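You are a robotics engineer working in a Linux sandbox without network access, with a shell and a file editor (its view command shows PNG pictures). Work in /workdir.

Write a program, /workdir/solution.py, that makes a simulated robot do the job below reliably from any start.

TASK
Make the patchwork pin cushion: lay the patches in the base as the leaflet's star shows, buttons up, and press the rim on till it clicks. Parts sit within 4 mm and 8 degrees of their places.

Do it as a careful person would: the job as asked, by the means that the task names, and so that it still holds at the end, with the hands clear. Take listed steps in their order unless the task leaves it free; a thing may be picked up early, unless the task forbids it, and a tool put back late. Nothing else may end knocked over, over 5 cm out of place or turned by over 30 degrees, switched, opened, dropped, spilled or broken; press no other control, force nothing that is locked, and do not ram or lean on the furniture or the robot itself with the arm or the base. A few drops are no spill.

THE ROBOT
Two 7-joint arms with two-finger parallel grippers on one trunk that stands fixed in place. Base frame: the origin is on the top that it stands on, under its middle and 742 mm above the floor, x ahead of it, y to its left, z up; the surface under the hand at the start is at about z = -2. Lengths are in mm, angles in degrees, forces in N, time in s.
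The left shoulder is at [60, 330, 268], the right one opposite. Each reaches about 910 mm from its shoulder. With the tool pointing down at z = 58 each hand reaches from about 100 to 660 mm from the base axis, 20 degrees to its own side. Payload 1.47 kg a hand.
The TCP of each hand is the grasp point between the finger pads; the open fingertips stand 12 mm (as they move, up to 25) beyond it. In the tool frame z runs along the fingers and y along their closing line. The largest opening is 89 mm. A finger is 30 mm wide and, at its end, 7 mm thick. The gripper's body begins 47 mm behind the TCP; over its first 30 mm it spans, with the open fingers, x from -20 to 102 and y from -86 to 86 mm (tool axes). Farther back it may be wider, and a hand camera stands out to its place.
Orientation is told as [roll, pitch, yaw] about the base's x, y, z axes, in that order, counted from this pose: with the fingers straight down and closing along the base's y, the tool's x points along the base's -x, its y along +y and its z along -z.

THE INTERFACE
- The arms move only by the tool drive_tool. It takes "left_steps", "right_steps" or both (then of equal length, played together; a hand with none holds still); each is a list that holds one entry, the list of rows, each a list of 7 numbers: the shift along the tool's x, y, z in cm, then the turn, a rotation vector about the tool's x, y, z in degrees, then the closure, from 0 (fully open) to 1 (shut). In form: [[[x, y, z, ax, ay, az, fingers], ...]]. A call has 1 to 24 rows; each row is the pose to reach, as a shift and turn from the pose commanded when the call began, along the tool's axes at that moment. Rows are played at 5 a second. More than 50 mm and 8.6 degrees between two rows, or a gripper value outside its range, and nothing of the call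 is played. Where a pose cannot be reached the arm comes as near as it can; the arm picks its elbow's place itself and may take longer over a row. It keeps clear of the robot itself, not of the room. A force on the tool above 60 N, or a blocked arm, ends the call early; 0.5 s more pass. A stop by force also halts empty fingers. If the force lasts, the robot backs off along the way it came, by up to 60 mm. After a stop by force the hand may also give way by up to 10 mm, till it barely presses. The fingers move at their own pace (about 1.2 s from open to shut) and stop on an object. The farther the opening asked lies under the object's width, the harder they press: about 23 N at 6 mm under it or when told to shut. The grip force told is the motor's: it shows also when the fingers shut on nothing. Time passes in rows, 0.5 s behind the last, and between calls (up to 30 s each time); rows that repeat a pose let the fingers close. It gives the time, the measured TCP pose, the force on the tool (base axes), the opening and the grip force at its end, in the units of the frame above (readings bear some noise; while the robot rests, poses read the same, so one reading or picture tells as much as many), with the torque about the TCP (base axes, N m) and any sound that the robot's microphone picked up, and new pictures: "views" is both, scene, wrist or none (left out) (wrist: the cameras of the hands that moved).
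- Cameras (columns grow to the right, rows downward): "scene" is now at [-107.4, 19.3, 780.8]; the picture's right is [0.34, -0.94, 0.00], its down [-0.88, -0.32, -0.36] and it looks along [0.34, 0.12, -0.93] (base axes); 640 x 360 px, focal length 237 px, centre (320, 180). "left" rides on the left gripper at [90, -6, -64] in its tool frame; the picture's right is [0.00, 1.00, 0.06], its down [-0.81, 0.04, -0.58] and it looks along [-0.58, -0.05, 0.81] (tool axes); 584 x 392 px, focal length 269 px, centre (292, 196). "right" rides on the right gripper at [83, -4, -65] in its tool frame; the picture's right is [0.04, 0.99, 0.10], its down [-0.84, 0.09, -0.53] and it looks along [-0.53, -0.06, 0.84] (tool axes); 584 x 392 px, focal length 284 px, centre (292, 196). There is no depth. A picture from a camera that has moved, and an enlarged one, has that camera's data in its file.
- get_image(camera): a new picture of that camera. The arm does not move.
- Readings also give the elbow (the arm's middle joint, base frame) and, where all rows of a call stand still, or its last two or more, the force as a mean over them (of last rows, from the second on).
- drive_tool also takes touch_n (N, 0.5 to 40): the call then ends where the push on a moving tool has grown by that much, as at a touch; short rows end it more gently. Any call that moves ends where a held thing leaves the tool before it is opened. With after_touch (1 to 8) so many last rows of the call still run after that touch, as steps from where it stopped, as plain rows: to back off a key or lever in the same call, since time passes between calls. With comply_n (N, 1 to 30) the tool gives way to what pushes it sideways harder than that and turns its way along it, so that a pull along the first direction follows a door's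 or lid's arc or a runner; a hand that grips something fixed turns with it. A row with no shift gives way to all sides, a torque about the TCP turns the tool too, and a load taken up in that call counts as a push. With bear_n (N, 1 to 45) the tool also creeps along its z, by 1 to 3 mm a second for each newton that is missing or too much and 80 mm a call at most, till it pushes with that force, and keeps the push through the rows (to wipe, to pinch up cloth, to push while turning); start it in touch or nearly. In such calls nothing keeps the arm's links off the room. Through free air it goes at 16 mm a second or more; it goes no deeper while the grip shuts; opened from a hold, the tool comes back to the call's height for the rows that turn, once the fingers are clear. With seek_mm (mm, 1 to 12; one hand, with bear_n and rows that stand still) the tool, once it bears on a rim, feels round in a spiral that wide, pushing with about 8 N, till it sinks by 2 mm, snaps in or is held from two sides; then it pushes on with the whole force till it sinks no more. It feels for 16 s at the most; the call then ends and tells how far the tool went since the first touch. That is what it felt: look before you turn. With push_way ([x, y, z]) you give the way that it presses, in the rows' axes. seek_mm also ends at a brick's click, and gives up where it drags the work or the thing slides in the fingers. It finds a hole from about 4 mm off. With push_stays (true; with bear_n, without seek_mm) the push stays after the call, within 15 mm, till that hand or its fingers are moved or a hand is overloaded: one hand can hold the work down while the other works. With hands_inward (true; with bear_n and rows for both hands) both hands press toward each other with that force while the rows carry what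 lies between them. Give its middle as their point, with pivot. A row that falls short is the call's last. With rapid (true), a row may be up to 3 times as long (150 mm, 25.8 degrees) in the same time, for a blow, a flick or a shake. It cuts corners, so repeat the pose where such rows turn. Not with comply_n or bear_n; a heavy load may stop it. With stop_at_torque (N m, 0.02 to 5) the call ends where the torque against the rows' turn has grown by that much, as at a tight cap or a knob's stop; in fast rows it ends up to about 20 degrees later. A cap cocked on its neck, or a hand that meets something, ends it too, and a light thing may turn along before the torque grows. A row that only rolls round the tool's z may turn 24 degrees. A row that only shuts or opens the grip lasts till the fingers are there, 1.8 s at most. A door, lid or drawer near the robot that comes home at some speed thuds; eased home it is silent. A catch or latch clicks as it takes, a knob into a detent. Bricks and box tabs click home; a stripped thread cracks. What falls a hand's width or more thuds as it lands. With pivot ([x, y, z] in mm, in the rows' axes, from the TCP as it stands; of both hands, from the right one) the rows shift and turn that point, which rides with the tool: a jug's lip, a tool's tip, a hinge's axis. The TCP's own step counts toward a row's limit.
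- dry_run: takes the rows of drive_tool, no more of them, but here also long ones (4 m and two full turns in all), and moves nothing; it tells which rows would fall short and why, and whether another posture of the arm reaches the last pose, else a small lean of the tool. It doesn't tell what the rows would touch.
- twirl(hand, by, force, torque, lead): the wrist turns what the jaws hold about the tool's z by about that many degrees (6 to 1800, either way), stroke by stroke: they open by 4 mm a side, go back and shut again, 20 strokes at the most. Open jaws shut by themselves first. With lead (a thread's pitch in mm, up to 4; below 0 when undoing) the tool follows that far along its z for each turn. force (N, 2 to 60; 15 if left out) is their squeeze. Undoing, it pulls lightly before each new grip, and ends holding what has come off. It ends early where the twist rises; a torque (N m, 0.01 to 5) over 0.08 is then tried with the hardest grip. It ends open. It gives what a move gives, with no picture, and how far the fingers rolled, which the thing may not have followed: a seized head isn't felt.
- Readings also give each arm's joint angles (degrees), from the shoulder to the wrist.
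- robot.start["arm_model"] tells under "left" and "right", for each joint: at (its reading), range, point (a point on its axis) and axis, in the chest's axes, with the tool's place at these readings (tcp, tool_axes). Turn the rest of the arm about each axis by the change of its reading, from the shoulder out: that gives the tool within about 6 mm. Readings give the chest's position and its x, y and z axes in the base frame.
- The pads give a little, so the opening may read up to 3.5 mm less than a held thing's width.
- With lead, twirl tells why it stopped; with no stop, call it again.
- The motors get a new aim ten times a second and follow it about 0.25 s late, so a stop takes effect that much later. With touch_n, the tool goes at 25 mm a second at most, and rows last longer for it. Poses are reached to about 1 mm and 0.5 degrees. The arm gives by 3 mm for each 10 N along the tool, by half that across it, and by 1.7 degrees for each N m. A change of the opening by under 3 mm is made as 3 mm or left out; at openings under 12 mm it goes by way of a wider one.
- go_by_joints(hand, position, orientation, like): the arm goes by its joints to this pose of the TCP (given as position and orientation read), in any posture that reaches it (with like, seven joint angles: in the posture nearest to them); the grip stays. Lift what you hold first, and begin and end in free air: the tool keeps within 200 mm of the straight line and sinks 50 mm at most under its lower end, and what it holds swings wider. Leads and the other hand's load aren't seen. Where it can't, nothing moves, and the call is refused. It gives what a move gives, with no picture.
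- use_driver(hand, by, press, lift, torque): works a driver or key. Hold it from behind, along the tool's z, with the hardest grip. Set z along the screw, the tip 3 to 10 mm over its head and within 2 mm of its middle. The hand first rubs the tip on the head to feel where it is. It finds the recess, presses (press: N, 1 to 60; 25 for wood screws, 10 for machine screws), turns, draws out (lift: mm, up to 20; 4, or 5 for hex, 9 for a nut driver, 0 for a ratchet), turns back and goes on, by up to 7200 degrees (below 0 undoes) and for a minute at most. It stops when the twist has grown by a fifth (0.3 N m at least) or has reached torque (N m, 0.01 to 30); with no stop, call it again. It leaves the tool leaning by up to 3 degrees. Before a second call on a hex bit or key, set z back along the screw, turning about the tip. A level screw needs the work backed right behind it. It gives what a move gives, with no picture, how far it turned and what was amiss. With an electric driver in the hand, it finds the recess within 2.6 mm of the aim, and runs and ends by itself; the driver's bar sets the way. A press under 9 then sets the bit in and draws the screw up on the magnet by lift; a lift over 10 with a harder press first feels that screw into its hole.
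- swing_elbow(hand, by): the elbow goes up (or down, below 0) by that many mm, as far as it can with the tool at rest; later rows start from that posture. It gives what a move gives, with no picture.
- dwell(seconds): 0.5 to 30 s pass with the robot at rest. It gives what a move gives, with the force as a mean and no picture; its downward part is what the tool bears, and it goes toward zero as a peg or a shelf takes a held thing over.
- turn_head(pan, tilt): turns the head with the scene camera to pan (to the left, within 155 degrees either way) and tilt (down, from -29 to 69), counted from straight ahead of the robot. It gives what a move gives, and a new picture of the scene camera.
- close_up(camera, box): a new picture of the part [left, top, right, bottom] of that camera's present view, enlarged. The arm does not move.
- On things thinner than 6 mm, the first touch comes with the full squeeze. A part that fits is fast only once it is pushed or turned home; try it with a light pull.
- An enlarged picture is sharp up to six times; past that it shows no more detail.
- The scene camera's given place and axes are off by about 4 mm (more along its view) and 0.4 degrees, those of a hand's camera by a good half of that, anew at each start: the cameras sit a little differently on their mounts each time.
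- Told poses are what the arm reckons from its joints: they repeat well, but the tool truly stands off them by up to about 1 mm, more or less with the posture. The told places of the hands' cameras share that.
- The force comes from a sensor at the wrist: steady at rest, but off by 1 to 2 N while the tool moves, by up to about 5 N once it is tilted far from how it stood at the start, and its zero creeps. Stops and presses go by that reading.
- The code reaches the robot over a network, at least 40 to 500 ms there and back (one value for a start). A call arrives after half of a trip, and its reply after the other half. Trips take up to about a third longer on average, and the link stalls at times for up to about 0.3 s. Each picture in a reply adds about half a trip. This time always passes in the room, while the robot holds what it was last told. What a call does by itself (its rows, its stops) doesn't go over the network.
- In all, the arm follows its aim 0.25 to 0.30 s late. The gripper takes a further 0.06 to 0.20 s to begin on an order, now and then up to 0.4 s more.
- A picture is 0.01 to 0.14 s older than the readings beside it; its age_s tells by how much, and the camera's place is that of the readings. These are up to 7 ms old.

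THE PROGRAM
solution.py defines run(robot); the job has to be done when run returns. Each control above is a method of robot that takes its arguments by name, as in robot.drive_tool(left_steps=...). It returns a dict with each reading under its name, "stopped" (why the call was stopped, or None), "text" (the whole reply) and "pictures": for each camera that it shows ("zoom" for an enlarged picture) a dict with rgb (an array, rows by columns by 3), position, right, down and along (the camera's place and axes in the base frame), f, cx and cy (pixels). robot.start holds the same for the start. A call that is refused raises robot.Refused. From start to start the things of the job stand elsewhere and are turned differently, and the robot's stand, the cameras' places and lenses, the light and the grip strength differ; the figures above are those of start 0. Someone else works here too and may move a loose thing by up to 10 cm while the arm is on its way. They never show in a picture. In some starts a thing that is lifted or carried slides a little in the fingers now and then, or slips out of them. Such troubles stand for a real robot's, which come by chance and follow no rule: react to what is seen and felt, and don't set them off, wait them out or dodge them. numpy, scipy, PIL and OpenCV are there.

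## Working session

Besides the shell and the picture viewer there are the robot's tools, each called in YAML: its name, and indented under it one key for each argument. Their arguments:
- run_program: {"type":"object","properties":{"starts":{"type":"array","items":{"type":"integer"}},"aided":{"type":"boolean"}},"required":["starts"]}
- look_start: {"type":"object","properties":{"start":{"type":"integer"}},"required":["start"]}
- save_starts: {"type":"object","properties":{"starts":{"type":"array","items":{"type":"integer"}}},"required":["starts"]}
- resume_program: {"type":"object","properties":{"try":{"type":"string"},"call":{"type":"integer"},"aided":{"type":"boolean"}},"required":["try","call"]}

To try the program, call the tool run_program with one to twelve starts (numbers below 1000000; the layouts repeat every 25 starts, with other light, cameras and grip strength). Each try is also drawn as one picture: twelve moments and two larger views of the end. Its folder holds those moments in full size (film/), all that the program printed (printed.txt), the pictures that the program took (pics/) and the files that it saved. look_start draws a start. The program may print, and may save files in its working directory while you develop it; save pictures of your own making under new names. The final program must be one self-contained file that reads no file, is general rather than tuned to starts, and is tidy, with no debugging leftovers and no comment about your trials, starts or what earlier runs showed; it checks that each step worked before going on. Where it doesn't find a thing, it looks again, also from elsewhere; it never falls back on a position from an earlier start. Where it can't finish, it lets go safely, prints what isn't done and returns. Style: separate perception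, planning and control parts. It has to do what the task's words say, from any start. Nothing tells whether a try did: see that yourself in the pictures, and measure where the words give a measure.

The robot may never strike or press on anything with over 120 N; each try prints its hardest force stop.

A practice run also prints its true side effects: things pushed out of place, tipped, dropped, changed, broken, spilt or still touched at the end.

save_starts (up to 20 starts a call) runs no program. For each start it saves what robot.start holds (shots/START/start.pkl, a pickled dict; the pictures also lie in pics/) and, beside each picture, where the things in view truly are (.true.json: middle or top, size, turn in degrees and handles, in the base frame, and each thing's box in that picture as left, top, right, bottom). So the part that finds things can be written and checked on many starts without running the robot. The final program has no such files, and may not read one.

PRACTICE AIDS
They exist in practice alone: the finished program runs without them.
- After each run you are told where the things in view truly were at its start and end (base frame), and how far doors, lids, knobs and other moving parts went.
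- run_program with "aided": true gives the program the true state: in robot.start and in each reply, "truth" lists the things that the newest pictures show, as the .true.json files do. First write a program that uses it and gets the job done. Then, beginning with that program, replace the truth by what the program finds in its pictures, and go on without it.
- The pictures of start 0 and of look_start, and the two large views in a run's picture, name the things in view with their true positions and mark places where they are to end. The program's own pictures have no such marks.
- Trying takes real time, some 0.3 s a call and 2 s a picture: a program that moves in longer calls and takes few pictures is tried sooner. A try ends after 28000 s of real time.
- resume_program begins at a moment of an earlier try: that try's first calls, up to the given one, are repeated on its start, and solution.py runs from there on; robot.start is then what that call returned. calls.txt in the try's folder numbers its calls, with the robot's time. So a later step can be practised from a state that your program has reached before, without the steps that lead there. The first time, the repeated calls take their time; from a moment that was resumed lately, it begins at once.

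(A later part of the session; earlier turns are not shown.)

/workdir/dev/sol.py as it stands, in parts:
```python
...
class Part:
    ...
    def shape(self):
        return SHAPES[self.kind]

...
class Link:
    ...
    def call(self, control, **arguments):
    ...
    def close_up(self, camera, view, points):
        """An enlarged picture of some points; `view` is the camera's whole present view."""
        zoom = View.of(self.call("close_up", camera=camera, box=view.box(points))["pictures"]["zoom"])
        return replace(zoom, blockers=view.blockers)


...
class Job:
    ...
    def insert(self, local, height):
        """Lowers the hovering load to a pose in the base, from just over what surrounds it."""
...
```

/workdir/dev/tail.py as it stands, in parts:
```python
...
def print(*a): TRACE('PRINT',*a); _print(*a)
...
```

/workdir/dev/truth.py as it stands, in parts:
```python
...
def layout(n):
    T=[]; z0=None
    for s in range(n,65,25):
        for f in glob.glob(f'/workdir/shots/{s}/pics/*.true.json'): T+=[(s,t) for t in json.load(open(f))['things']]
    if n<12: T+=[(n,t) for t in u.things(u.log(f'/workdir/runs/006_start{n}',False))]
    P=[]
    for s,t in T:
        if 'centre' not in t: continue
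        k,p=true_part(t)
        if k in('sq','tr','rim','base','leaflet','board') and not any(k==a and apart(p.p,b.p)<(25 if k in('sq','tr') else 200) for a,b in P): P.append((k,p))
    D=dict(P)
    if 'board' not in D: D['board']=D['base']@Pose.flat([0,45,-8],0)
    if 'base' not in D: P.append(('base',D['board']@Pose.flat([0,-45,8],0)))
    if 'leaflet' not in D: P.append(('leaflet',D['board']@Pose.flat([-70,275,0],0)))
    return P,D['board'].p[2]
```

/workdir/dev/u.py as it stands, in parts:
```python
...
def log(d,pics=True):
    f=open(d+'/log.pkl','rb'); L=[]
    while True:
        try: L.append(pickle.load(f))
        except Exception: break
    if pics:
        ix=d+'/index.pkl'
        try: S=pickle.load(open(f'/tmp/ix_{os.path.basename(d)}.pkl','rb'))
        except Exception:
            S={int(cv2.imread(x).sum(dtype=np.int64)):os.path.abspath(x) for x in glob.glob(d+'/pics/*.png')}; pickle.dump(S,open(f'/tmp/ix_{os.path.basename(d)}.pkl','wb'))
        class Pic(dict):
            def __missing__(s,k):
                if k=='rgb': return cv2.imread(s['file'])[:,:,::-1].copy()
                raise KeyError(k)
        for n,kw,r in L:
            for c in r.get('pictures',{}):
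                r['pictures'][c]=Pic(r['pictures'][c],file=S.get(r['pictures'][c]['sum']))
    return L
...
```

run_program:
  starts: [1,2,6]

```text
start 1: the program ran to its end; ended at 251 s after 173 calls; force stops 0; side effects: none; picture: runs/011_start1/film.png
truly, at the start (base frame, mm): square patch middle [456.0, 30.0, 13.0], turned -73.0 degrees; square patch middle [224.0, 155.0, 13.0], turned -83.0 degrees; square patch middle [440.0, 114.0, 13.0], turned -74.0 degrees; square patch middle [322.0, 173.0, 13.0], turned -82.0 degrees; three-cornered patch middle [234.0, 81.0, 9.0], turned -75.0 degrees; three-cornered patch middle [303.0, -303.0, 9.0], turned -77.0 degrees; three-cornered patch middle [419.0, 198.0, 9.0], turned -82.0 degrees; three-cornered patch middle [332.0, 99.0, 9.0], turned -74.0 degrees; three-cornered patch middle [257.0, -11.0, 9.0], turned 97.0 degrees; three-cornered patch middle [328.0, -396.0, 9.0], turned 104.0 degrees; three-cornered patch middle [362.0, 9.0, 9.0], turned 99.0 degrees; three-cornered patch middle [479.0, -57.0, 9.0], turned 105.0 degrees; cushion rim middle [520.0, -388.0, 10.0], turned -70.0 degrees; pin cushion leaflet middle [660.0, 19.0, 125.0], turned -72.0 degrees; brown project board middle [386.0, -140.0, -3.0], turned -79.0 degrees; weighted cushion base middle [342.0, -149.0, 12.0], turned -79.0 degrees
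truly, at the end (base frame, mm): square patch middle [456.0, 30.0, 13.0], turned -73.0 degrees; square patch middle [167.0, -44.0, 5.0], turned -92.0 degrees; square patch middle [380.0, -92.0, 23.0], turned -79.0 degrees; three-cornered patch middle [234.0, 81.0, 9.0], turned -75.0 degrees; three-cornered patch middle [303.0, -303.0, 9.0], turned -77.0 degrees; three-cornered patch middle [419.0, 198.0, 9.0], turned -82.0 degrees; three-cornered patch middle [332.0, 99.0, 9.0], turned -74.0 degrees; three-cornered patch middle [257.0, -10.0, 9.0], turned 97.0 degrees; three-cornered patch middle [328.0, -396.0, 9.0], turned 104.0 degrees; three-cornered patch middle [362.0, 9.0, 9.0], turned 99.0 degrees; three-cornered patch middle [479.0, -57.0, 9.0], turned 105.0 degrees; cushion rim middle [520.0, -388.0, 10.0], turned -70.0 degrees; weighted cushion base middle [342.0, -148.0, 12.0], turned -79.0 degrees; brown project board middle [386.0, -140.0, -3.0], turned -79.0 degrees
Trying again: a blue part does not go into its place
Trying again: a blue part does not go into its place
Trying again: a blue part does not go into its place
Not done: a blue part slipped out of the fingers

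start 2: the program ran to its end; ended at 252 s after 140 calls; force stops 0; side effects: none; picture: runs/011_start2/film.png
truly, at the start (base frame, mm): square patch middle [469.0, 128.0, 14.0], turned -43.0 degrees; square patch middle [584.0, -333.0, 14.0], turned 74.0 degrees; square patch middle [400.0, -212.0, 14.0], turned 83.0 degrees; square patch middle [864.0, 228.0, 6.0], turned -107.0 degrees; square patch middle [487.0, -312.0, 14.0], turned 75.0 degrees; three-cornered patch middle [604.0, -261.0, 10.0], turned 82.0 degrees; three-cornered patch middle [687.0, 120.0, 10.0], turned 80.0 degrees; three-cornered patch middle [258.0, -273.0, 2.0], turned 41.0 degrees; three-cornered patch middle [506.0, -240.0, 10.0], turned 83.0 degrees; three-cornered patch middle [617.0, -167.0, 10.0], turned -106.0 degrees; three-cornered patch middle [927.0, 301.0, 2.0], turned -23.0 degrees; three-cornered patch middle [513.0, -146.0, 10.0], turned -104.0 degrees; three-cornered patch middle [430.0, -39.0, 10.0], turned -98.0 degrees; cushion rim middle [515.0, 272.0, 11.0], turned -107.0 degrees; pin cushion leaflet middle [249.0, -12.0, 126.0], turned 82.0 degrees; brown project board middle [548.0, 2.0, -2.0], turned 78.0 degrees
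truly, at the end (base frame, mm): square patch middle [469.0, 128.0, 14.0], turned -43.0 degrees; square patch middle [555.0, 50.0, 24.0], turned 78.0 degrees; square patch middle [534.0, -44.0, 24.0], turned 78.0 degrees; square patch middle [648.0, 30.0, 24.0], turned 168.0 degrees; square patch middle [630.0, -65.0, 24.0], turned 78.0 degrees; three-cornered patch middle [607.0, -265.0, 10.0], turned 86.0 degrees; three-cornered patch middle [689.0, 115.0, 10.0], turned 78.0 degrees; three-cornered patch middle [283.0, -331.0, 2.0], turned 43.0 degrees; three-cornered patch middle [509.0, -244.0, 10.0], turned 84.0 degrees; three-cornered patch middle [617.0, -167.0, 10.0], turned -106.0 degrees; three-cornered patch middle [927.0, 301.0, 2.0], turned -23.0 degrees; three-cornered patch middle [513.0, -146.0, 10.0], turned -104.0 degrees; three-cornered patch middle [430.0, -39.0, 10.0], turned -98.0 degrees; cushion rim middle [515.0, 272.0, 11.0], turned -107.0 degrees; pin cushion leaflet middle [249.0, -12.0, 126.0], turned 82.0 degrees; brown project board middle [548.0, 2.0, -2.0], turned 78.0 degrees
Trying again: a blue part slipped out of the fingers
Trying again: a red part slipped out of the fingers
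Trying again: a red part slipped out of the fingers
Trying again: a red part slipped out of the fingers
Trying again: a red part slipped out of the fingers
Not done: a red part slipped out of the fingers

start 6: the program ran to its end; ended at 329 s after 209 calls; force stops 0; side effects: none; picture: runs/011_start6/film.png
truly, at the start (base frame, mm): square patch middle [388.0, -101.0, 15.0], turned 82.0 degrees; square patch middle [545.0, -312.0, 15.0], turned 72.0 degrees; square patch middle [367.0, -183.0, 15.0], turned 81.0 degrees; square patch middle [919.0, 184.0, 7.0], turned 160.0 degrees; square patch middle [448.0, -287.0, 15.0], turned 73.0 degrees; three-cornered patch middle [568.0, -240.0, 11.0], turned 80.0 degrees; three-cornered patch middle [668.0, 136.0, 11.0], turned 78.0 degrees; three-cornered patch middle [350.0, -268.0, 11.0], turned 73.0 degrees; three-cornered patch middle [471.0, -215.0, 11.0], turned 81.0 degrees; three-cornered patch middle [585.0, -148.0, 11.0], turned -108.0 degrees; three-cornered patch middle [853.0, 323.0, 3.0], turned 2.0 degrees; three-cornered patch middle [482.0, -121.0, 11.0], turned -106.0 degrees; three-cornered patch middle [404.0, -11.0, 11.0], turned -100.0 degrees; cushion rim middle [519.0, 305.0, 12.0], turned 77.0 degrees; pin cushion leaflet middle [225.0, 4.0, 127.0], turned 77.0 degrees; brown project board middle [524.0, 24.0, -1.0], turned 76.0 degrees
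truly, at the end (base frame, mm): square patch middle [388.0, -101.0, 15.0], turned 82.0 degrees; square patch middle [626.0, 48.0, 25.0], turned -14.0 degrees; square patch middle [509.0, -21.0, 25.0], turned 76.0 degrees; square patch middle [601.0, -46.0, 51.0], turned 76.0 degrees; square patch middle [603.0, -45.0, 25.0], turned 76.0 degrees; three-cornered patch middle [568.0, -240.0, 11.0], turned 80.0 degrees; three-cornered patch middle [668.0, 136.0, 11.0], turned 78.0 degrees; three-cornered patch middle [351.0, -268.0, 11.0], turned 73.0 degrees; three-cornered patch middle [471.0, -215.0, 11.0], turned 81.0 degrees; three-cornered patch middle [585.0, -147.0, 11.0], turned -108.0 degrees; three-cornered patch middle [853.0, 323.0, 3.0], turned 2.0 degrees; three-cornered patch middle [482.0, -121.0, 11.0], turned -106.0 degrees; three-cornered patch middle [404.0, -11.0, 11.0], turned -100.0 degrees; cushion rim middle [519.0, 305.0, 12.0], turned 77.0 degrees; weighted cushion base middle [568.0, 13.0, 14.0], turned 76.0 degrees; brown project board middle [524.0, 25.0, -1.0], turned 76.0 degrees
Trying again: a blue part slipped out of the fingers
Trying again: a blue part does not go into its place
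Trying again: a blue part slipped out of the fingers
Trying again: a blue part is not where it was seen
Trying again: a blue part is not where it was seen
Trying again: a blue part is not where it was seen
Not done: a blue part is not where it was seen
```

```bash
cd /workdir; cut -c1-200 runs/011_start1/trace.txt | head -70
```

```text
#15 12s survey <666.5 14.5 0.2 y-73.5 t0.0> <667.5 14.5 -0.8 y-73.2 t0.0> ['blue']
#17 37s look_out [ 320. -420.   15.] 29 []
#19 40s base fit<341.7 -147.2 -0.3 y10.6 t0.6> s0.70 v0.90 <-8.2 3.3 -1.6 y0.6 t0.0>
#21 43s plainly fit<440.4 114.6 -0.0 y15.7 t0.0> s0.65 v1.00 fit<440.3 114.8 -0.3 y15.6 t0.4> s0.66 v1.00
#21 43s inspect blue <451.8 112.9 3.0 y14.9 t0.0> [0.83] fit<440.4 114.6 -0.0 y15.7 t0.0> s0.65 v1.00
#23 49s pick touch True 0.7 0.0
#25 52s gripped 13.7 3.9
#28 56s plainly fit<379.4 -91.6 68.1 y9.9 t0.5> s0.69 v0.70 fit<379.5 -92.4 69.2 y9.9 t1.1> s0.72 v0.70
#28 56s load fit<379.4 -91.6 68.1 y9.9 t0.5> s0.69 v0.70 <-0.5 -0.5 0.0 y-0.7 t0.0>
#29 56s base fit<341.1 -147.7 0.7 y10.5 t0.6> s0.68 v0.44 <-0.7 -0.4 1.0 y-0.1 t0.0>
#31 58s plainly fit<379.7 -91.5 31.2 y10.8 t0.5> s0.69 v0.73 fit<379.8 -92.0 32.2 y10.6 t1.5> s0.70 v0.73
#31 58s load fit<379.7 -91.5 31.2 y10.8 t0.5> s0.69 v0.73 <0.5 -0.2 -0.0 y0.2 t0.0>
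#32 58s base fit<341.5 -147.9 0.8 y10.5 t0.6> s0.61 v0.41 <0.3 -0.2 0.1 y-0.0 t0.0>
#34 64s lower <0.1 -0.3 -0.8 y0.3 t0.1> [0.3 0.  0.3]
#37 67s base fit<341.6 -147.9 0.7 y10.4 t0.6> s0.72 v0.52 <0.1 -0.0 -0.1 y-0.1 t0.0>
#37 67s plainly fit<380.3 -91.5 11.2 y12.9 t0.6> s0.61 v1.00 fit<379.7 -90.3 10.3 y11.3 t2.1> s0.70 v1.00
#37 67s check blue fit<379.7 -90.3 10.3 y11.3 t2.1> s0.70 v1.00 <-0.4 1.3 -0.9 y0.9 t2.4>
#39 71s plainly fit<322.3 173.8 1.0 y7.5 t0.0> s0.66 v1.00 fit<322.4 173.9 0.9 y7.4 t0.3> s0.66 v1.00
#39 71s inspect blue <333.7 173.6 3.0 y6.7 t0.0> [0.84] fit<322.3 173.8 1.0 y7.5 t0.0> s0.66 v1.00
#41 77s pick touch True -0.1 0.0
#43 79s gripped 13.2 2.8
#46 84s plainly fit<284.9 -109.6 68.2 y10.3 t0.5> s0.68 v0.68 fit<284.8 -109.8 68.9 y10.5 t1.1> s0.70 v0.68
#46 84s load fit<284.9 -109.6 68.2 y10.3 t0.5> s0.68 v0.68 <0.1 -0.4 -0.0 y-0.1 t0.0>
#47 84s base fit<341.4 -147.2 -0.1 y10.3 t0.6> s0.71 v0.33 <-0.1 0.7 -0.8 y-0.1 t0.0>
#49 86s plainly fit<284.9 -108.4 29.4 y10.4 t0.4> s0.68 v0.68 fit<284.8 -108.6 30.1 y10.5 t1.1> s0.70 v0.68
#49 86s load fit<284.9 -108.4 29.4 y10.4 t0.4> s0.68 v0.68 <0.1 -0.3 0.0 y0.0 t0.0>
#50 86s base fit<341.6 -147.2 0.0 y10.2 t0.6> s0.70 v0.31 <0.2 -0.1 0.1 y-0.1 t0.0>
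#52 90s lower <0.0 -0.4 10.9 y0.2 t0.2> [ 0.4 -0.7  0.6]
#55 92s plainly fit<285.6 -108.4 29.8 y9.8 t0.9> s0.68 v0.68 fit<285.4 -108.5 30.3 y10.1 t0.9> s0.69 v0.68
#55 92s load fit<285.6 -108.4 29.8 y9.8 t0.9> s0.68 v0.68 <0.1 -0.2 -0.0 y-0.0 t0.0>
#56 92s base fit<341.4 -147.4 0.0 y10.2 t0.6> s0.69 v0.32 <-0.2 -0.1 -0.0 y0.0 t0.0>
#58 96s lower <0.8 -0.5 10.8 y-0.3 t0.4> [ 0.4 -0.1  0.1]
#61 98s plainly fit<284.6 -107.9 29.6 y10.3 t0.4> s0.68 v0.68 fit<284.6 -108.5 30.4 y10.6 t0.3> s0.70 v0.68
#61 98s load fit<284.6 -107.9 29.6 y10.3 t0.4> s0.68 v0.68 <0.0 0.0 -0.0 y-0.0 t0.0>
#62 98s base fit<341.5 -147.3 0.4 y10.2 t0.6> s0.69 v0.31 <0.1 0.1 0.4 y-0.0 t0.0>
#64 102s lower <-0.5 -0.1 10.8 y0.2 t0.5> [ 0.3 -0.5  0.5]
#67 105s plainly fit<284.5 -107.7 29.6 y10.5 t0.4> s0.67 v0.70 fit<284.5 -108.2 30.5 y10.5 t0.7> s0.69 v0.68
#67 105s load fit<284.5 -107.7 29.6 y10.5 t0.4> s0.67 v0.70 <0.2 -0.0 -0.0 y0.2 t0.0>
#68 105s base fit<341.7 -147.4 -0.1 y10.2 t0.6> s0.69 v0.30 <0.2 -0.1 -0.4 y0.0 t0.0>
#70 108s lower <-0.3 0.1 11.2 y-0.1 t0.2> [ 0.2 -0.6  0.6]
#71 110s PRINT Trying again: a blue part does not go into its place
#76 121s lower <-0.2 -0.2 -7.5 y-0.3 t0.2> [0.4 0.  0. ]
#80 126s plainly fit<168.1 -47.3 -7.3 y44.4 t0.0> s0.70 v1.00 fit<168.3 -47.1 -7.2 y44.3 t0.6> s0.71 v1.00
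#80 126s inspect blue <168.5 -47.7 -7.6 y44.7 t0.2> [0.89] fit<168.1 -47.3 -7.3 y44.4 t0.0> s0.70 v1.00
#82 132s pick touch True -0.2 0.0
#84 134s gripped 13.2 2.3
#87 138s plainly fit<285.2 -108.8 67.0 y9.8 t0.6> s0.62 v0.68 fit<285.4 -109.7 68.6 y10.4 t1.1> s0.70 v0.70
#87 138s load fit<285.4 -109.7 68.6 y10.4 t1.1> s0.70 v0.70 <0.9 -1.3 1.6 y0.3 t1.1>
#88 138s base fit<341.8 -147.1 -0.1 y10.2 t0.6> s0.72 v0.32 <0.1 0.2 -0.0 y0.0 t0.0>
#90 140s plainly fit<284.6 -108.0 29.5 y9.9 t0.7> s0.70 v0.68 fit<284.6 -108.0 29.4 y9.9 t0.6> s0.70 v0.68
#90 140s load fit<284.6 -108.0 29.5 y9.9 t0.7> s0.70 v0.68 <-0.7 0.2 0.0 y-0.2 t0.0>
#91 140s base fit<341.5 -147.3 0.1 y10.2 t0.6> s0.71 v0.31 <-0.3 -0.1 0.1 y-0.1 t0.0>
#93 144s lower <0.3 -0.5 13.1 y-0.3 t0.1> [ 0.4 -0.5  0.5]
#96 146s plainly fit<285.6 -107.9 29.2 y10.7 t0.7> s0.69 v0.68 fit<285.5 -107.8 28.8 y10.7 t0.7> s0.69 v0.70
#96 146s load fit<285.6 -107.9 29.2 y10.7 t0.7> s0.69 v0.68 <-0.2 -0.3 0.0 y0.3 t0.0>
#97 146s base fit<341.6 -147.4 0.0 y10.2 t0.6> s0.70 v0.32 <0.0 -0.0 -0.0 y0.0 t0.0>
#99 150s lower <0.6 -0.1 13.5 y0.5 t0.1> [ 0.3 -0.8  0.4]
#102 152s plainly fit<284.8 -108.1 29.7 y10.1 t0.2> s0.66 v0.70 fit<284.8 -108.1 29.2 y10.0 t1.1> s0.70 v0.70
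#102 152s load fit<284.8 -108.1 29.7 y10.1 t0.2> s0.66 v0.70 <0.2 -0.4 -0.0 y-0.1 t0.0>
#103 152s base fit<341.4 -147.2 -0.1 y10.1 t0.6> s0.70 v0.31 <-0.1 0.2 -0.1 y-0.0 t0.0>
#105 156s lower <0.1 0.1 13.8 y-0.1 t0.4> [ 0.1 -0.5  0.8]
#108 158s plainly fit<284.4 -107.4 29.7 y9.5 t0.7> s0.69 v0.68 fit<284.3 -107.6 29.6 y9.6 t0.8> s0.70 v0.68
#108 158s load fit<284.4 -107.4 29.7 y9.5 t0.7> s0.69 v0.68 <-0.2 0.4 0.0 y-0.6 t0.0>
#109 158s base fit<341.4 -147.3 0.1 y10.1 t0.6> s0.71 v0.31 <0.0 -0.1 0.2 y0.0 t0.0>
#111 162s lower <-0.2 -0.7 12.8 y-0.1 t0.1> [ 0.5 -0.5  0.6]
#112 163s PRINT Trying again: a blue part does not go into its place
#116 174s lower <0.2 0.1 1.8 y0.0 t0.1> [ 0.  -0.1  0.5]
#120 179s plainly fit<514.9 -245.6 0.2 y0.1 t0.0> s0.64 v1.00 fit<515.0 -245.5 0.1 y0.1 t0.4> s0.64 v1.00
#120 179s inspect blue <514.8 -247.2 1.9 y0.0 t0.1> [0.84] fit<514.9 -245.6 0.2 y0.1 t0.0> s0.64 v1.00
#122 185s pick touch True 0.5 0.0
```

```bash
cd /workdir && cut -c1-200 runs/011_start2/trace.txt | head -90
```

```text
#16 14s survey <246.2 -17.6 -4.6 y81.7 t0.0> <245.8 -17.5 -3.7 y81.8 t0.0> []
#19 42s base fit<592.7 -7.5 1.8 y77.9 t0.4> s0.68 v0.92 <6.2 -0.9 -0.2 y-0.1 t0.0>
#21 45s plainly fit<400.9 -212.1 2.0 y83.0 t0.0> s0.64 v1.00 fit<401.2 -212.0 2.2 y83.0 t0.8> s0.66 v1.00
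#21 45s inspect blue <398.7 -218.0 3.0 y83.4 t0.0> [0.87] fit<400.9 -212.1 2.0 y83.0 t0.0> s0.64 v1.00
#23 52s pick touch True -0.4 0.0
#25 55s gripped 13.6 5.6
#28 60s plainly fit<533.6 -45.3 70.2 y76.2 t0.7> s0.60 v0.75 fit<534.8 -44.6 71.7 y78.0 t0.7> s0.74 v0.77
#28 60s load fit<534.8 -44.6 71.7 y78.0 t0.7> s0.74 v0.77 <0.6 -0.4 1.5 y0.1 t0.9>
#29 60s base fit<592.7 -7.3 2.2 y78.0 t0.4> s0.69 v0.50 <0.1 -0.0 0.4 y0.1 t0.0>
#31 63s plainly fit<535.8 -44.1 32.8 y78.0 t0.4> s0.76 v0.73 fit<535.5 -44.0 32.4 y77.9 t0.3> s0.77 v0.73
#31 63s load fit<535.8 -44.1 32.8 y78.0 t0.4> s0.76 v0.73 <0.1 0.3 0.0 y0.0 t0.0>
#32 63s base fit<592.6 -7.2 2.4 y78.0 t0.4> s0.77 v0.41 <0.1 0.2 0.2 y-0.0 t0.0>
#34 69s lower <0.7 -0.4 0.0 y0.0 t0.1> [-0.4  0.4  0.5]
#37 72s base fit<592.6 -7.3 2.2 y78.0 t0.4> s0.70 v0.59 <-0.1 -0.1 -0.3 y0.0 t0.0>
#37 72s plainly fit<534.9 -43.9 12.4 y167.2 t0.4> s0.67 v1.00 fit<535.4 -43.2 13.5 y167.3 t1.2> s0.71 v1.00
#37 72s check blue fit<534.9 -43.9 12.4 y167.2 t0.4> s0.67 v1.00 <0.4 -0.5 0.0 y-0.8 t0.0>
#39 74s plainly fit<487.0 -312.4 1.8 y74.8 t0.0> s0.68 v1.00 fit<487.0 -312.7 1.9 y75.3 t0.8> s0.68 v1.00
#39 74s inspect blue <485.5 -318.6 3.0 y75.9 t0.0> [0.88] fit<487.0 -312.4 1.8 y74.8 t0.0> s0.68 v1.00
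#41 80s pick touch True 0.3 0.0
#43 82s gripped 14.0 8.2
#46 87s plainly fit<630.5 -63.1 70.7 y78.4 t0.4> s0.67 v0.65 fit<630.8 -63.1 71.3 y78.4 t0.5> s0.66 v0.65
#46 87s load fit<630.5 -63.1 70.7 y78.4 t0.4> s0.67 v0.65 <0.4 -0.0 0.0 y0.2 t0.0>
#47 87s base fit<592.7 -7.5 2.5 y78.1 t0.4> s0.69 v0.61 <-0.2 -0.1 0.3 y0.1 t0.0>
#49 89s plainly fit<630.4 -64.6 33.1 y77.8 t0.3> s0.68 v0.70 fit<630.5 -64.6 33.4 y77.8 t0.4> s0.68 v0.70
#49 89s load fit<630.4 -64.6 33.1 y77.8 t0.3> s0.68 v0.70 <-0.2 -0.3 -0.0 y-0.0 t0.0>
#50 89s base fit<592.8 -7.4 2.3 y78.1 t0.4> s0.68 v0.56 <0.1 -0.1 -0.2 y0.1 t0.0>
#52 95s lower <0.5 -0.5 -0.4 y-0.3 t0.1> [-0.6  0.3  0.3]
#55 98s base fit<592.7 -7.3 2.3 y78.0 t0.4> s0.69 v0.61 <0.0 0.1 -0.0 y-0.1 t0.0>
#55 98s plainly fit<631.0 -64.7 12.7 y-101.8 t0.4> s0.66 v1.00 fit<630.3 -64.5 11.4 y-102.1 t0.4> s0.66 v1.00
#55 98s check blue fit<631.0 -64.7 12.7 y-101.8 t0.4> s0.66 v1.00 <-0.1 1.0 -0.0 y0.1 t0.0>
#57 100s plainly fit<584.9 -333.1 1.5 y73.8 t0.0> s0.62 v1.00 fit<584.9 -333.3 1.6 y74.0 t0.9> s0.63 v1.00
#57 100s inspect blue <583.5 -339.6 3.0 y75.1 t0.0> [0.85] fit<584.9 -333.1 1.5 y73.8 t0.0> s0.62 v1.00
#59 106s pick touch True 0.6 0.0
#61 109s gripped 13.2 1.4
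#64 116s PRINT Trying again: a blue part slipped out of the fingers
#69 126s plainly fit<864.0 229.2 -6.6 y72.5 t0.0> s0.67 v1.00 fit<864.0 229.2 -6.7 y72.4 t0.1> s0.67 v1.00
#69 126s inspect blue <849.8 219.5 3.0 y72.5 t0.0> [0.8] fit<864.0 229.2 -6.6 y72.5 t0.0> s0.67 v1.00
#71 132s pick touch True 0.7 30.0
#73 135s gripped 14.0 8.0
#76 140s plainly fit<650.5 29.3 70.1 y-11.7 t0.7> s0.67 v0.65 fit<650.5 29.2 70.3 y-11.7 t0.9> s0.67 v0.65
#76 140s load fit<650.5 29.3 70.1 y-11.7 t0.7> s0.67 v0.65 <0.0 -0.8 -0.0 y0.1 t0.0>
#77 140s base fit<592.3 -6.9 2.4 y78.0 t0.4> s0.67 v0.58 <0.3 0.5 0.0 y-0.0 t0.0>
#79 142s plainly fit<649.4 30.0 31.5 y-12.1 t0.7> s0.66 v0.65 fit<649.4 29.9 32.3 y-12.1 t0.7> s0.67 v0.65
#79 142s load fit<649.4 30.0 31.5 y-12.1 t0.7> s0.66 v0.65 <0.0 -0.3 -0.0 y0.0 t0.0>
#80 142s base fit<592.2 -6.9 2.4 y78.0 t0.4> s0.66 v0.61 <-0.1 0.0 0.0 y-0.0 t0.0>
#82 148s lower <0.8 -0.4 -0.4 y-0.1 t0.3> [ 1.  -0.2  2.5]
#85 151s base fit<592.3 -7.1 2.5 y78.0 t0.4> s0.68 v0.61 <-0.1 -0.1 0.1 y0.0 t0.0>
#85 151s plainly fit<648.6 30.3 12.2 y-11.4 t0.4> s0.56 v0.78 fit<648.5 29.6 13.5 y-11.8 t1.8> s0.59 v0.78
#85 151s check blue fit<648.6 30.3 12.2 y-11.4 t0.4> s0.56 v0.78 <-1.0 -0.2 0.0 y0.6 t0.0>
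#87 153s look_out [560.  30.  15.] 31 []
#89 157s plainly fit<554.1 44.9 11.9 y76.7 t0.0> s0.62 v1.00 fit<553.8 44.8 12.2 y76.8 t0.6> s0.62 v1.00
#89 157s inspect blue <554.3 45.8 0.5 y76.9 t0.0> [0.83] fit<554.1 44.9 11.9 y76.7 t0.0> s0.62 v1.00
#91 162s pick touch True 0.2 0.0
#93 166s gripped 13.6 4.9
#96 169s plainly fit<555.3 50.8 70.4 y78.0 t0.5> s0.70 v0.68 fit<555.0 50.5 71.2 y78.1 t0.4> s0.72 v0.68
#96 169s load fit<555.3 50.8 70.4 y78.0 t0.5> s0.70 v0.68 <-0.2 -0.1 -0.0 y0.1 t0.0>
#97 169s base fit<592.2 -7.8 1.9 y77.8 t0.4> s0.70 v0.54 <-0.8 -0.1 -0.6 y-0.1 t0.0>
#99 171s plainly fit<555.6 50.2 31.6 y78.2 t0.5> s0.70 v0.68 fit<555.0 49.8 32.8 y78.1 t0.3> s0.74 v0.68
#99 171s load fit<555.6 50.2 31.6 y78.2 t0.5> s0.70 v0.68 <0.5 -0.3 0.0 y0.1 t0.0>
#100 171s base fit<592.5 -7.9 1.8 y77.8 t0.4> s0.74 v0.33 <0.1 -0.3 -0.0 y-0.0 t0.0>
#102 177s lower <0.1 -0.2 0.6 y-0.2 t0.1> [-0.1 -0.5  0.1]
#105 180s base fit<592.5 -8.0 1.7 y77.8 t0.4> s0.72 v0.52 <-0.1 0.0 -0.2 y-0.0 t0.0>
#105 180s plainly fit<555.8 49.9 11.3 y76.3 t0.4> s0.62 v1.00 fit<556.8 50.4 9.3 y77.4 t0.8> s0.68 v1.00
#105 180s check blue fit<555.8 49.9 11.3 y76.3 t0.4> s0.62 v1.00 <0.4 -0.4 0.0 y-1.5 t0.0>
#107 186s plainly fit<689.3 115.4 2.6 y124.9 t0.0> s0.63 v1.00 fit<689.3 115.7 2.6 y125.2 t0.9> s0.64 v1.00
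#107 186s inspect red <686.6 109.2 3.0 y125.0 t0.0> [0.87] fit<689.3 115.4 2.6 y124.9 t0.0> s0.63 v1.00
#109 192s pick touch True -0.5 0.0
#111 195s gripped 12.4 0.2
#113 198s PRINT Trying again: a red part slipped out of the fingers
#118 209s plainly fit<509.3 -246.5 -1.4 y127.8 t0.0> s0.67 v1.00 fit<509.4 -246.6 -1.7 y128.0 t0.2> s0.68 v1.00
#118 209s inspect red <506.4 -251.3 3.0 y126.4 t0.0> [0.88] fit<509.3 -246.5 -1.4 y127.8 t0.0> s0.67 v1.00
#120 214s pick touch True 3.3 0.0
#122 217s gripped 12.4 0.5
#124 221s PRINT Trying again: a red part slipped out of the fingers
#126 223s plainly fit<606.0 -266.1 1.2 y127.1 t0.0> s0.66 v1.00 fit<605.9 -265.8 1.2 y127.1 t0.9> s0.67 v1.00
#126 223s inspect red <604.4 -272.2 3.0 y125.5 t0.0> [0.87] fit<606.0 -266.1 1.2 y127.1 t0.0> s0.66 v1.00
#128 229s pick touch True 0.9 0.0
#130 231s gripped 12.4 0.5
#132 235s PRINT Trying again: a red part slipped out of the fingers
#134 239s plainly fit<260.1 -269.6 -8.4 y85.4 t0.0> s0.60 v1.00 fit<260.2 -269.5 -8.5 y85.4 t0.4> s0.60 v1.00
#134 239s inspect red <254.2 -273.6 3.0 y85.3 t0.0> [0.79] fit<260.1 -269.6 -8.4 y85.4 t0.0> s0.60 v1.00
#136 245s pick touch True 1.7 42.0
#138 248s gripped 12.8 0.9
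#140 252s PRINT Trying again: a red part slipped out of the fingers
#140 252s PRINT Not done: a red part slipped out of the fingers
```

```bash
cd /workdir && cat > dev/pic.py <<'E'
# pic.py run call... : montage of pictures of these calls
import sys; sys.path.insert(0,'/workdir/dev')
import u,cv2,numpy as np
d='/workdir/runs/'+sys.argv[1]; L=u.log(d); nc=int(sys.argv[2]); T=[]
for c in sys.argv[3:]:
    c=int(c)
    while not L[c][2].get('pictures'): c-=1
    p=list(L[c][2]['pictures'].values())[0]; im=cv2.imread(p['file']); s=560/max(im.shape[:2]); im=cv2.resize(im,None,fx=s,fy=s,interpolation=cv2.INTER_AREA)
    t=np.zeros((560,560,3),'u1'); t[:im.shape[0],:im.shape[1]]=im; cv2.putText(t,'#%d'%c,(4,16),0,0.55,(0,255,0),2); T.append((t,im.shape[0]))
H=max(h for t,h in T); T=[t[:H] for t,h in T]
while len(T)%nc: T.append(T[0]*0)
cv2.imwrite('/workdir/dev/m.png',np.vstack([np.hstack(T[i:i+nc]) for i in range(0,len(T),nc)]))
E
python dev/pic.py 011_start1 2 47 49 50 55; python - <<'E'
import sys; sys.path.insert(0,'/workdir/dev')
import u
L=u.log('/workdir/runs/011_start1',False)
for i in (25,52,58): print(L[i][2]['text'][:900]); print()
E
```

```text
time: 51.5
left_position: [60.2, 808.6, 331.0]
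left_orientation: [-0.1, -0.1, 180.0]
left_wrist_force: [-0.2, 0.0, 0.3]
left_mean force: [-0.25, -0.11, 0.27]
left_wrist_torque: [0.01, -0.03, 0.0]
left_opening: 22.8
left_grip_force: 0.1
left_joint angles: [15.3, 0.7, -105.7, 100.2, 0.6, 79.9, -90.5]
left_elbow: [63.0, 382.2, 561.0]
right_position: [440.3, 113.8, 40.8]
right_orientation: [0.0, 0.1, 91.0]
right_wrist_force: [0.3, 0.3, 0.2]
right_mean force: [0.2, 0.17, 0.06]
right_wrist_torque: [-0.03, 0.03, 0.0]
right_opening: 13.7
right_grip_force: 3.9
right_joint angles: [49.7, 35.4, -0.3, 99.8, 0.1, 44.8, 138.4]
right_elbow: [198.2, -167.9, 476.2]
right joints allow a turn about the tool's z of: [70.0, -350.0]
chest position: [-0.0, -0.1, 268.0]
chest axes: [[1.0, 0.0, 0.0], [0.0, 1.0, 0.0], [0.0, 0.0, 1.0]]
head pan, tilt: [0.1, 62.0]

time: 89.7
left_position: [60.4, 808.6, 330.9]
left_orientation: [-0.1, -0.1, 180.0]
left_wrist_force: [0.2, -0.2, 0.3]
left_wrist_torque: [0.03, 0.03, 0.0]
left_opening: 22.8
left_grip_force: 0.1
left_joint angles: [15.3, 0.7, -105.6, 100.2, 0.6, 79.9, -90.5]
left_elbow: [63.0, 382.0, 560.8]
right_position: [284.7, -108.1, 60.2]
right_orientation: [-0.6, 0.1, 115.8]
right_wrist_force: [0.4, -0.7, 0.6]
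right_wrist_torque: [-0.02, 0.05, 0.01]
right_opening: 13.7
right_grip_force: 2.0
right_joint angles: [41.4, -10.0, 3.5, 160.4, 0.6, 29.1, 108.6]
right_elbow: [58.1, -326.9, 566.0]
right joints allow a turn about the tool's z of: [70.0, -330.0]
chest position: [-0.0, -0.1, 268.0]
chest axes: [[1.0, 0.0, 0.0], [0.0, 1.0, 0.0], [0.0, 0.0, 1.0]]
head pan, tilt: [0.1, 62.0]
stopped in row 7 (right hand): the force on the tool changed by as much as was asked; the commanded pose now lies on the 

time: 95.9
left_position: [60.4, 808.7, 330.9]
left_orientation: [-0.1, -0.1, 180.0]
left_wrist_force: [0.1, 0.0, 0.2]
left_wrist_torque: [0.0, 0.02, 0.01]
left_opening: 22.8
left_grip_force: 0.0
left_joint angles: [15.3, 0.7, -105.6, 100.2, 0.6, 79.9, -90.5]
left_elbow: [63.0, 382.0, 560.8]
right_position: [284.9, -108.1, 60.1]
right_orientation: [-1.1, 0.3, 115.3]
right_wrist_force: [0.4, -0.1, 0.1]
right_wrist_torque: [-0.02, 0.02, -0.01]
right_opening: 13.7
right_grip_force: 3.2
right_joint angles: [41.0, -10.2, 4.1, 160.7, 0.1, 28.6, 109.7]
right_elbow: [57.1, -328.0, 566.0]
right joints allow a turn about the tool's z of: [70.0, -330.0]
chest position: [-0.0, -0.1, 268.0]
chest axes: [[1.0, 0.0, 0.0], [0.0, 1.0, 0.0], [0.0, 0.0, 1.0]]
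head pan, tilt: [0.1, 62.0]
stopped in row 7 (right hand): the force on the tool changed by as much as was asked; the commanded pose now lies on the 
```

View /workdir/dev/m.png

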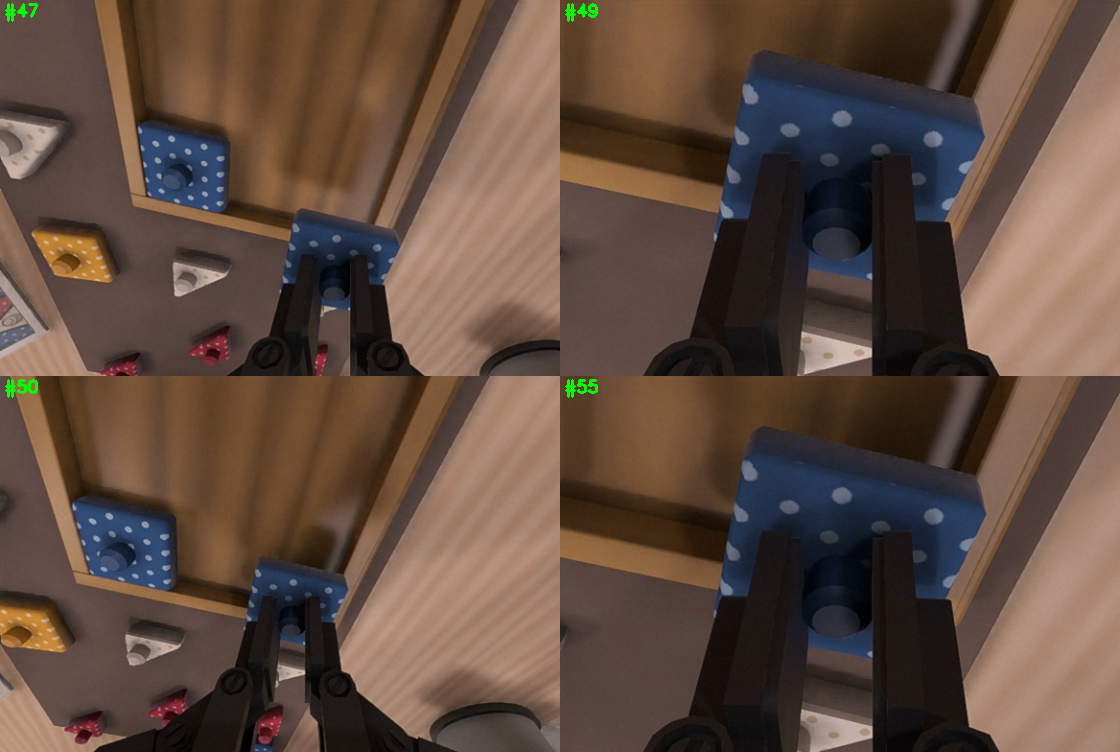

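```bash
cd /workdir && grep -v plainly runs/011_start6/trace.txt | cut -c1-150 | head -64; grep -n "soft\|squash" -i runs/011_start6/printed.txt | head
```

```text
#16 14s survey <225.4 0.9 -4.1 y77.1 t0.0> <224.6 0.0 -1.5 y76.9 t0.0> []
#19 40s base fit<567.3 12.0 1.8 y75.3 t0.8> s0.74 v0.90 <1.6 0.4 -7.1 y-0.4 t0.0>
#21 43s inspect blue <370.6 -187.6 3.0 y80.9 t0.0> [0.82] fit<367.4 -183.1 1.9 y80.5 t0.0> s0.54 v1.00
#23 49s pick touch True 0.4 0.0
#25 52s gripped 13.6 2.5
#28 56s load fit<506.8 -22.7 69.5 y75.2 t0.5> s0.68 v0.68 <-0.0 0.3 0.0 y-0.2 t0.0>
#29 56s base fit<566.6 12.3 1.6 y75.2 t0.8> s0.68 v0.65 <0.1 0.7 -0.1 y-0.1 t0.0>
#31 59s load fit<507.7 -21.9 31.9 y75.3 t0.9> s0.67 v0.68 <0.1 0.0 0.0 y0.1 t0.0>
#32 59s base fit<566.5 12.6 2.0 y75.1 t0.8> s0.72 v0.43 <0.3 0.1 0.4 y-0.1 t0.0>
#34 64s lower <-0.1 -0.4 -0.0 y0.2 t0.2> [ 0.  -0.5  0. ]
#37 67s base fit<566.6 12.0 1.6 y75.2 t0.8> s0.68 v0.75 <-0.5 -0.2 -0.4 y0.1 t0.0>
#37 67s check blue fit<506.8 -22.1 11.4 y165.0 t0.8> s0.55 v1.00 <0.6 -0.0 0.0 y-0.2 t0.0>
#42 77s inspect blue <454.0 -292.3 3.0 y73.6 t0.0> [0.85] fit<448.2 -286.1 1.5 y72.6 t0.0> s0.69 v1.00
#44 82s pick touch True 1.1 0.0
#46 85s gripped 13.3 2.9
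#49 91s PRINT Trying again: a blue part slipped out of the fingers
#51 93s inspect blue <552.3 -317.0 3.0 y73.6 t0.0> [0.83] fit<546.1 -311.6 1.7 y71.3 t0.0> s0.62 v1.00
#53 98s pick touch True 0.9 0.0
#55 100s gripped 13.6 3.5
#58 104s load fit<599.9 -45.1 71.1 y75.6 t0.8> s0.69 v0.70 <0.7 -0.0 0.0 y0.3 t0.0>
#59 104s base fit<567.0 14.0 2.2 y75.6 t0.8> s0.69 v0.36 <2.0 0.2 0.6 y0.4 t0.0>
#61 106s load fit<601.6 -45.0 36.9 y76.8 t0.7> s0.63 v0.68 <-1.0 0.2 -0.0 y1.2 t0.0>
#62 106s base fit<566.7 14.1 2.2 y75.4 t0.8> s0.69 v0.34 <0.0 0.3 -0.0 y-0.2 t0.0>
#64 109s lower <-0.4 -0.1 23.8 y0.2 t0.2> [-0.8 -0.4  1.3]
#67 111s load fit<601.8 -44.8 36.9 y75.3 t1.1> s0.63 v0.70 <0.2 -0.2 -0.0 y0.1 t0.0>
#68 111s base fit<567.1 14.3 2.1 y75.4 t0.8> s0.69 v0.34 <0.3 -0.3 -0.1 y-0.0 t0.0>
#70 113s lower <0.2 0.4 24.1 y-0.2 t0.1> [-0.2 -0.1  0.6]
#73 116s load fit<603.0 -44.3 38.7 y75.3 t1.8> s0.67 v0.65 <0.8 -0.0 1.8 y-0.5 t1.2>
#74 116s base fit<567.0 14.3 2.3 y75.4 t0.8> s0.69 v0.34 <-0.1 0.1 0.2 y-0.0 t0.0>
#76 118s lower <0.4 -0.6 25.6 y-0.2 t0.5> [-0.6 -0.7  1.1]
#79 120s load fit<602.0 -44.9 38.8 y75.0 t0.8> s0.68 v0.70 <0.0 -0.2 -0.0 y-0.7 t0.0>
#80 120s base fit<567.3 14.3 2.3 y75.5 t0.8> s0.69 v0.34 <0.1 -0.2 0.0 y0.0 t0.0>
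#82 122s lower <-0.4 -0.1 25.7 y0.0 t0.2> [ 0.1 -0.5  0.7]
#83 124s PRINT Trying again: a blue part does not go into its place
#88 136s lower <0.1 -0.1 -6.6 y0.1 t0.2> [-0.3 -0.3  0.8]
#92 140s inspect blue <708.7 -127.2 -4.3 y-44.9 t0.2> [0.82] fit<708.2 -126.5 -6.7 y45.0 t0.0> s0.63 v1.00
#94 145s pick touch True 1.2 15.0
#96 147s gripped 13.6 9.9
#99 150s load fit<625.0 50.2 70.5 y-14.6 t0.8> s0.69 v0.65 <-0.8 1.2 0.0 y-0.0 t0.0>
#100 150s base fit<568.0 13.1 1.7 y75.8 t0.8> s0.68 v0.52 <-1.0 -1.0 -0.6 y0.4 t0.0>
#102 152s load fit<627.8 46.6 32.1 y-14.2 t0.8> s0.71 v0.70 <1.5 -1.3 -0.0 y-0.0 t0.0>
#103 152s base fit<567.6 13.7 1.7 y75.7 t0.8> s0.66 v0.44 <0.5 0.6 -0.0 y-0.1 t0.0>
#105 157s lower <0.4 0.1 0.5 y0.1 t0.1> [ 0.3 -0.8  0.2]
#108 160s base fit<567.6 13.4 1.4 y75.9 t0.8> s0.65 v0.48 <-0.2 -0.0 -0.3 y0.1 t0.0>
#108 160s check blue fit<625.8 48.6 11.6 y-14.0 t0.8> s0.63 v0.92 <-0.4 -0.1 0.0 y0.2 t0.0>
#113 169s inspect blue <916.3 182.7 3.0 y70.2 t0.0> [0.82] fit<919.7 182.5 -6.8 y69.4 t0.0> s0.67 v1.00
#115 177s pick touch True 0.6 52.0
#117 179s gripped 13.3 3.4
#122 191s lower <0.4 0.5 -7.5 y0.1 t0.2> [ 0.3 -0.2  1. ]
#126 196s inspect blue <760.7 -37.7 -6.0 y45.1 t0.2> [0.85] fit<758.6 -39.1 -6.6 y43.8 t0.0> s0.64 v1.00
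#128 202s pick touch True 0.8 30.0
#130 204s gripped 13.3 2.5
#133 209s load fit<601.0 -45.4 70.6 y-14.3 t0.7> s0.70 v0.65 <-0.4 -0.8 -0.0 y-0.3 t0.0>
#134 209s base fit<566.3 12.8 2.2 y75.4 t0.8> s0.81 v0.38 <-0.9 1.0 0.8 y-0.4 t0.0>
#136 211s load fit<601.9 -45.9 37.4 y-14.5 t0.9> s0.68 v0.65 <0.2 -0.0 -0.0 y-0.1 t0.0>
#137 211s base fit<566.5 12.9 2.3 y75.4 t0.8> s0.80 v0.33 <0.1 -0.2 0.1 y-0.0 t0.0>
#139 213s lower <1.5 0.1 24.2 y0.1 t0.1> [0.4 0.  0.8]
#142 215s load fit<599.9 -47.6 37.3 y-15.2 t0.9> s0.71 v0.65 <-0.1 0.1 0.0 y0.0 t0.0>
#143 215s base fit<566.7 12.8 2.5 y75.4 t0.8> s0.79 v0.30 <0.0 -0.2 0.1 y0.0 t0.0>
#146 219s PRINT Trying again: a blue part slipped out of the fingers
#148 220s look_out [590. -30.  15.] 28 ['blue']
#150 223s look_out [ 470. -240.   15.] 32 ['blue']
#152 226s look_out [650.  60.  15.] 23 ['blue']
#164 232s survey <225.6 1.2 -4.7 y77.1 t0.0> <224.7 0.0 -1.7 y76.9 t0.0> []
```

```bash
cd /workdir && cat > solution.py <<'E'
import numpy as np
def run(robot):
    s=robot.start
    print([k for k in s])
    h='left' if s['left_position'][2]<s['right_position'][2] else 'right'
    def go(rows,**k):
        r=robot.drive_tool(**{h+'_steps':[rows]},**k); return r
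    def cl(o): return 1-o/88.7
    r=go([[0,0,0,0,0,0,cl(12.3)]]); print(12.3,r[h+'_opening'],r[h+'_grip_force'],r['time'])
    r=go([[0,0,-1,0,0,0,cl(12.3)],[0,0,-2,0,0,0,cl(12.3)],[0,0,-2,0,0,0,cl(12.3)]]); print(r[h+'_opening'],r[h+'_grip_force'])
    robot.close_up(camera=h,box=[210,150,390,300])
    go([[0,0,1,0,0,0,cl(12.3)],[0,0,2,0,0,0,cl(12.3)],[0,0,2,0,0,0,cl(12.3)]])
    for o in (10.5,9,7,0):
        go([[0,0,0,0,0,0,cl(23)]])
        r=go([[0,0,0,0,0,0,cl(o)]]); print(o,r[h+'_opening'],r[h+'_grip_force'],r['time'])
        r=go([[0,0,-1,0,0,0,cl(o)],[0,0,-2,0,0,0,cl(o)],[0,0,-2,0,0,0,cl(o)]]); print('   ',r[h+'_opening'],r[h+'_grip_force'])
        robot.close_up(camera=h,box=[210,150,390,300])
        for i in range(3):
            r=robot.dwell(seconds=0.5); print('   ',r[h+'_opening'],r[h+'_grip_force'])
        go([[0,0,1,0,0,0,cl(o)],[0,0,2,0,0,0,cl(o)],[0,0,2,0,0,0,cl(o)]])
    go([[0,0,0,0,0,0,cl(23)]])
    go([[0,0,-2,0,0,0,cl(23)],[0,0,-4,0,0,0,cl(23)]])
    robot.close_up(camera=h,box=[210,100,390,250])
    for o in (10.5,23,9,23,7):
        r=go([[0,0,0,0,0,0,cl(o)]]); print('empty',o,r[h+'_opening'],r[h+'_grip_force'],r['time'])
E
```

```text
(no output)
```

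resume_program:
  try: "011_start2"
  call: 110

```text
start 2: the program ran to its end; ended at 245 s after 44 calls; force stops 0; side effects: none; picture: runs/012_start2/film.png
truly, at the start (base frame, mm): square patch middle [469.0, 128.0, 14.0], turned -43.0 degrees; square patch middle [584.0, -333.0, 14.0], turned 74.0 degrees; square patch middle [400.0, -212.0, 14.0], turned 83.0 degrees; square patch middle [864.0, 228.0, 6.0], turned -107.0 degrees; square patch middle [487.0, -312.0, 14.0], turned 75.0 degrees; three-cornered patch middle [604.0, -261.0, 10.0], turned 82.0 degrees; three-cornered patch middle [687.0, 120.0, 10.0], turned 80.0 degrees; three-cornered patch middle [258.0, -273.0, 2.0], turned 41.0 degrees; three-cornered patch middle [506.0, -240.0, 10.0], turned 83.0 degrees; three-cornered patch middle [617.0, -167.0, 10.0], turned -106.0 degrees; three-cornered patch middle [927.0, 301.0, 2.0], turned -23.0 degrees; three-cornered patch middle [513.0, -146.0, 10.0], turned -104.0 degrees; three-cornered patch middle [430.0, -39.0, 10.0], turned -98.0 degrees; cushion rim middle [515.0, 272.0, 11.0], turned -107.0 degrees; pin cushion leaflet middle [249.0, -12.0, 126.0], turned 82.0 degrees; brown project board middle [548.0, 2.0, -2.0], turned 78.0 degrees
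truly, at the end (base frame, mm): square patch middle [469.0, 128.0, 14.0], turned -43.0 degrees; square patch middle [555.0, 50.0, 24.0], turned 78.0 degrees; square patch middle [535.0, -44.0, 24.0], turned 78.0 degrees; square patch middle [648.0, 30.0, 24.0], turned 168.0 degrees; square patch middle [630.0, -65.0, 24.0], turned 78.0 degrees; three-cornered patch middle [604.0, -261.0, 10.0], turned 82.0 degrees; three-cornered patch middle [687.0, 119.0, 10.0], turned 79.0 degrees; three-cornered patch middle [258.0, -273.0, 2.0], turned 41.0 degrees; three-cornered patch middle [506.0, -240.0, 10.0], turned 83.0 degrees; three-cornered patch middle [617.0, -167.0, 10.0], turned -106.0 degrees; three-cornered patch middle [927.0, 301.0, 2.0], turned -23.0 degrees; three-cornered patch middle [513.0, -146.0, 10.0], turned -104.0 degrees; three-cornered patch middle [430.0, -39.0, 10.0], turned -98.0 degrees; cushion rim middle [515.0, 272.0, 11.0], turned -107.0 degrees; weighted cushion base middle [592.0, -8.0, 13.0], turned 78.0 degrees; brown project board middle [548.0, 2.0, -2.0], turned 78.0 degrees
['stopped', 'text', 'time', 'left_position', 'left_orientation', 'left_wrist_force', 'left_wrist_torque', 'left_opening', 'left_grip_force', 'left_joint angles', 'left_elbow', 'right_position', 'right_orientation', 'right_wrist_force', 'right_wrist_torque', 'right_opening', 'right_grip_force', 'right_joint angles', 'right_elbow', "left joints allow a turn about the tool's z of", 'chest position', 'chest axes', 'head pan, tilt', 'pictures', 'arm_model']
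12.3 12.4 0.8 194.6
12.4 0.2
10.5 10.4 9.0 200.4
    10.4 8.7
    10.4 8.7
    10.4 8.5
    10.4 8.9
9 10.4 5.5 209.7
    10.4 4.9
    10.4 5.6
    10.4 4.9
    10.4 5.9
7 10.4 15.5 219.7
    10.4 15.6
    10.4 15.9
    10.4 15.8
    10.4 15.3
0 10.4 27.7 228.9
    10.4 28.3
    10.4 27.4
    10.4 27.9
    10.4 27.6
empty 10.5 10.8 0.0 239.3
empty 23 22.8 0.1 240.7
empty 9 9.6 0.1 242.0
empty 23 22.4 0.1 243.3
empty 7 7.2 0.0 244.6
```

```bash
cd /workdir; ls runs/012_start2/pics | tail -12; python - <<'E'
import cv2,glob,numpy as np
fs=sorted(glob.glob('/workdir/runs/012_start2/pics/*zoom*.png'))[-6:]
T=[cv2.resize(cv2.imread(f),(432,360),interpolation=cv2.INTER_AREA) for f in fs]
cv2.imwrite('/workdir/dev/m.png',np.vstack([np.hstack(T[:3]),np.hstack(T[3:])]))
E
```

```text
140_zoom.json
140_zoom.png
146_zoom.json
146_zoom.png
155_zoom.json
155_zoom.png
164_zoom.json
164_zoom.png
172_zoom.json
172_zoom.png
180_zoom.json
180_zoom.png
```

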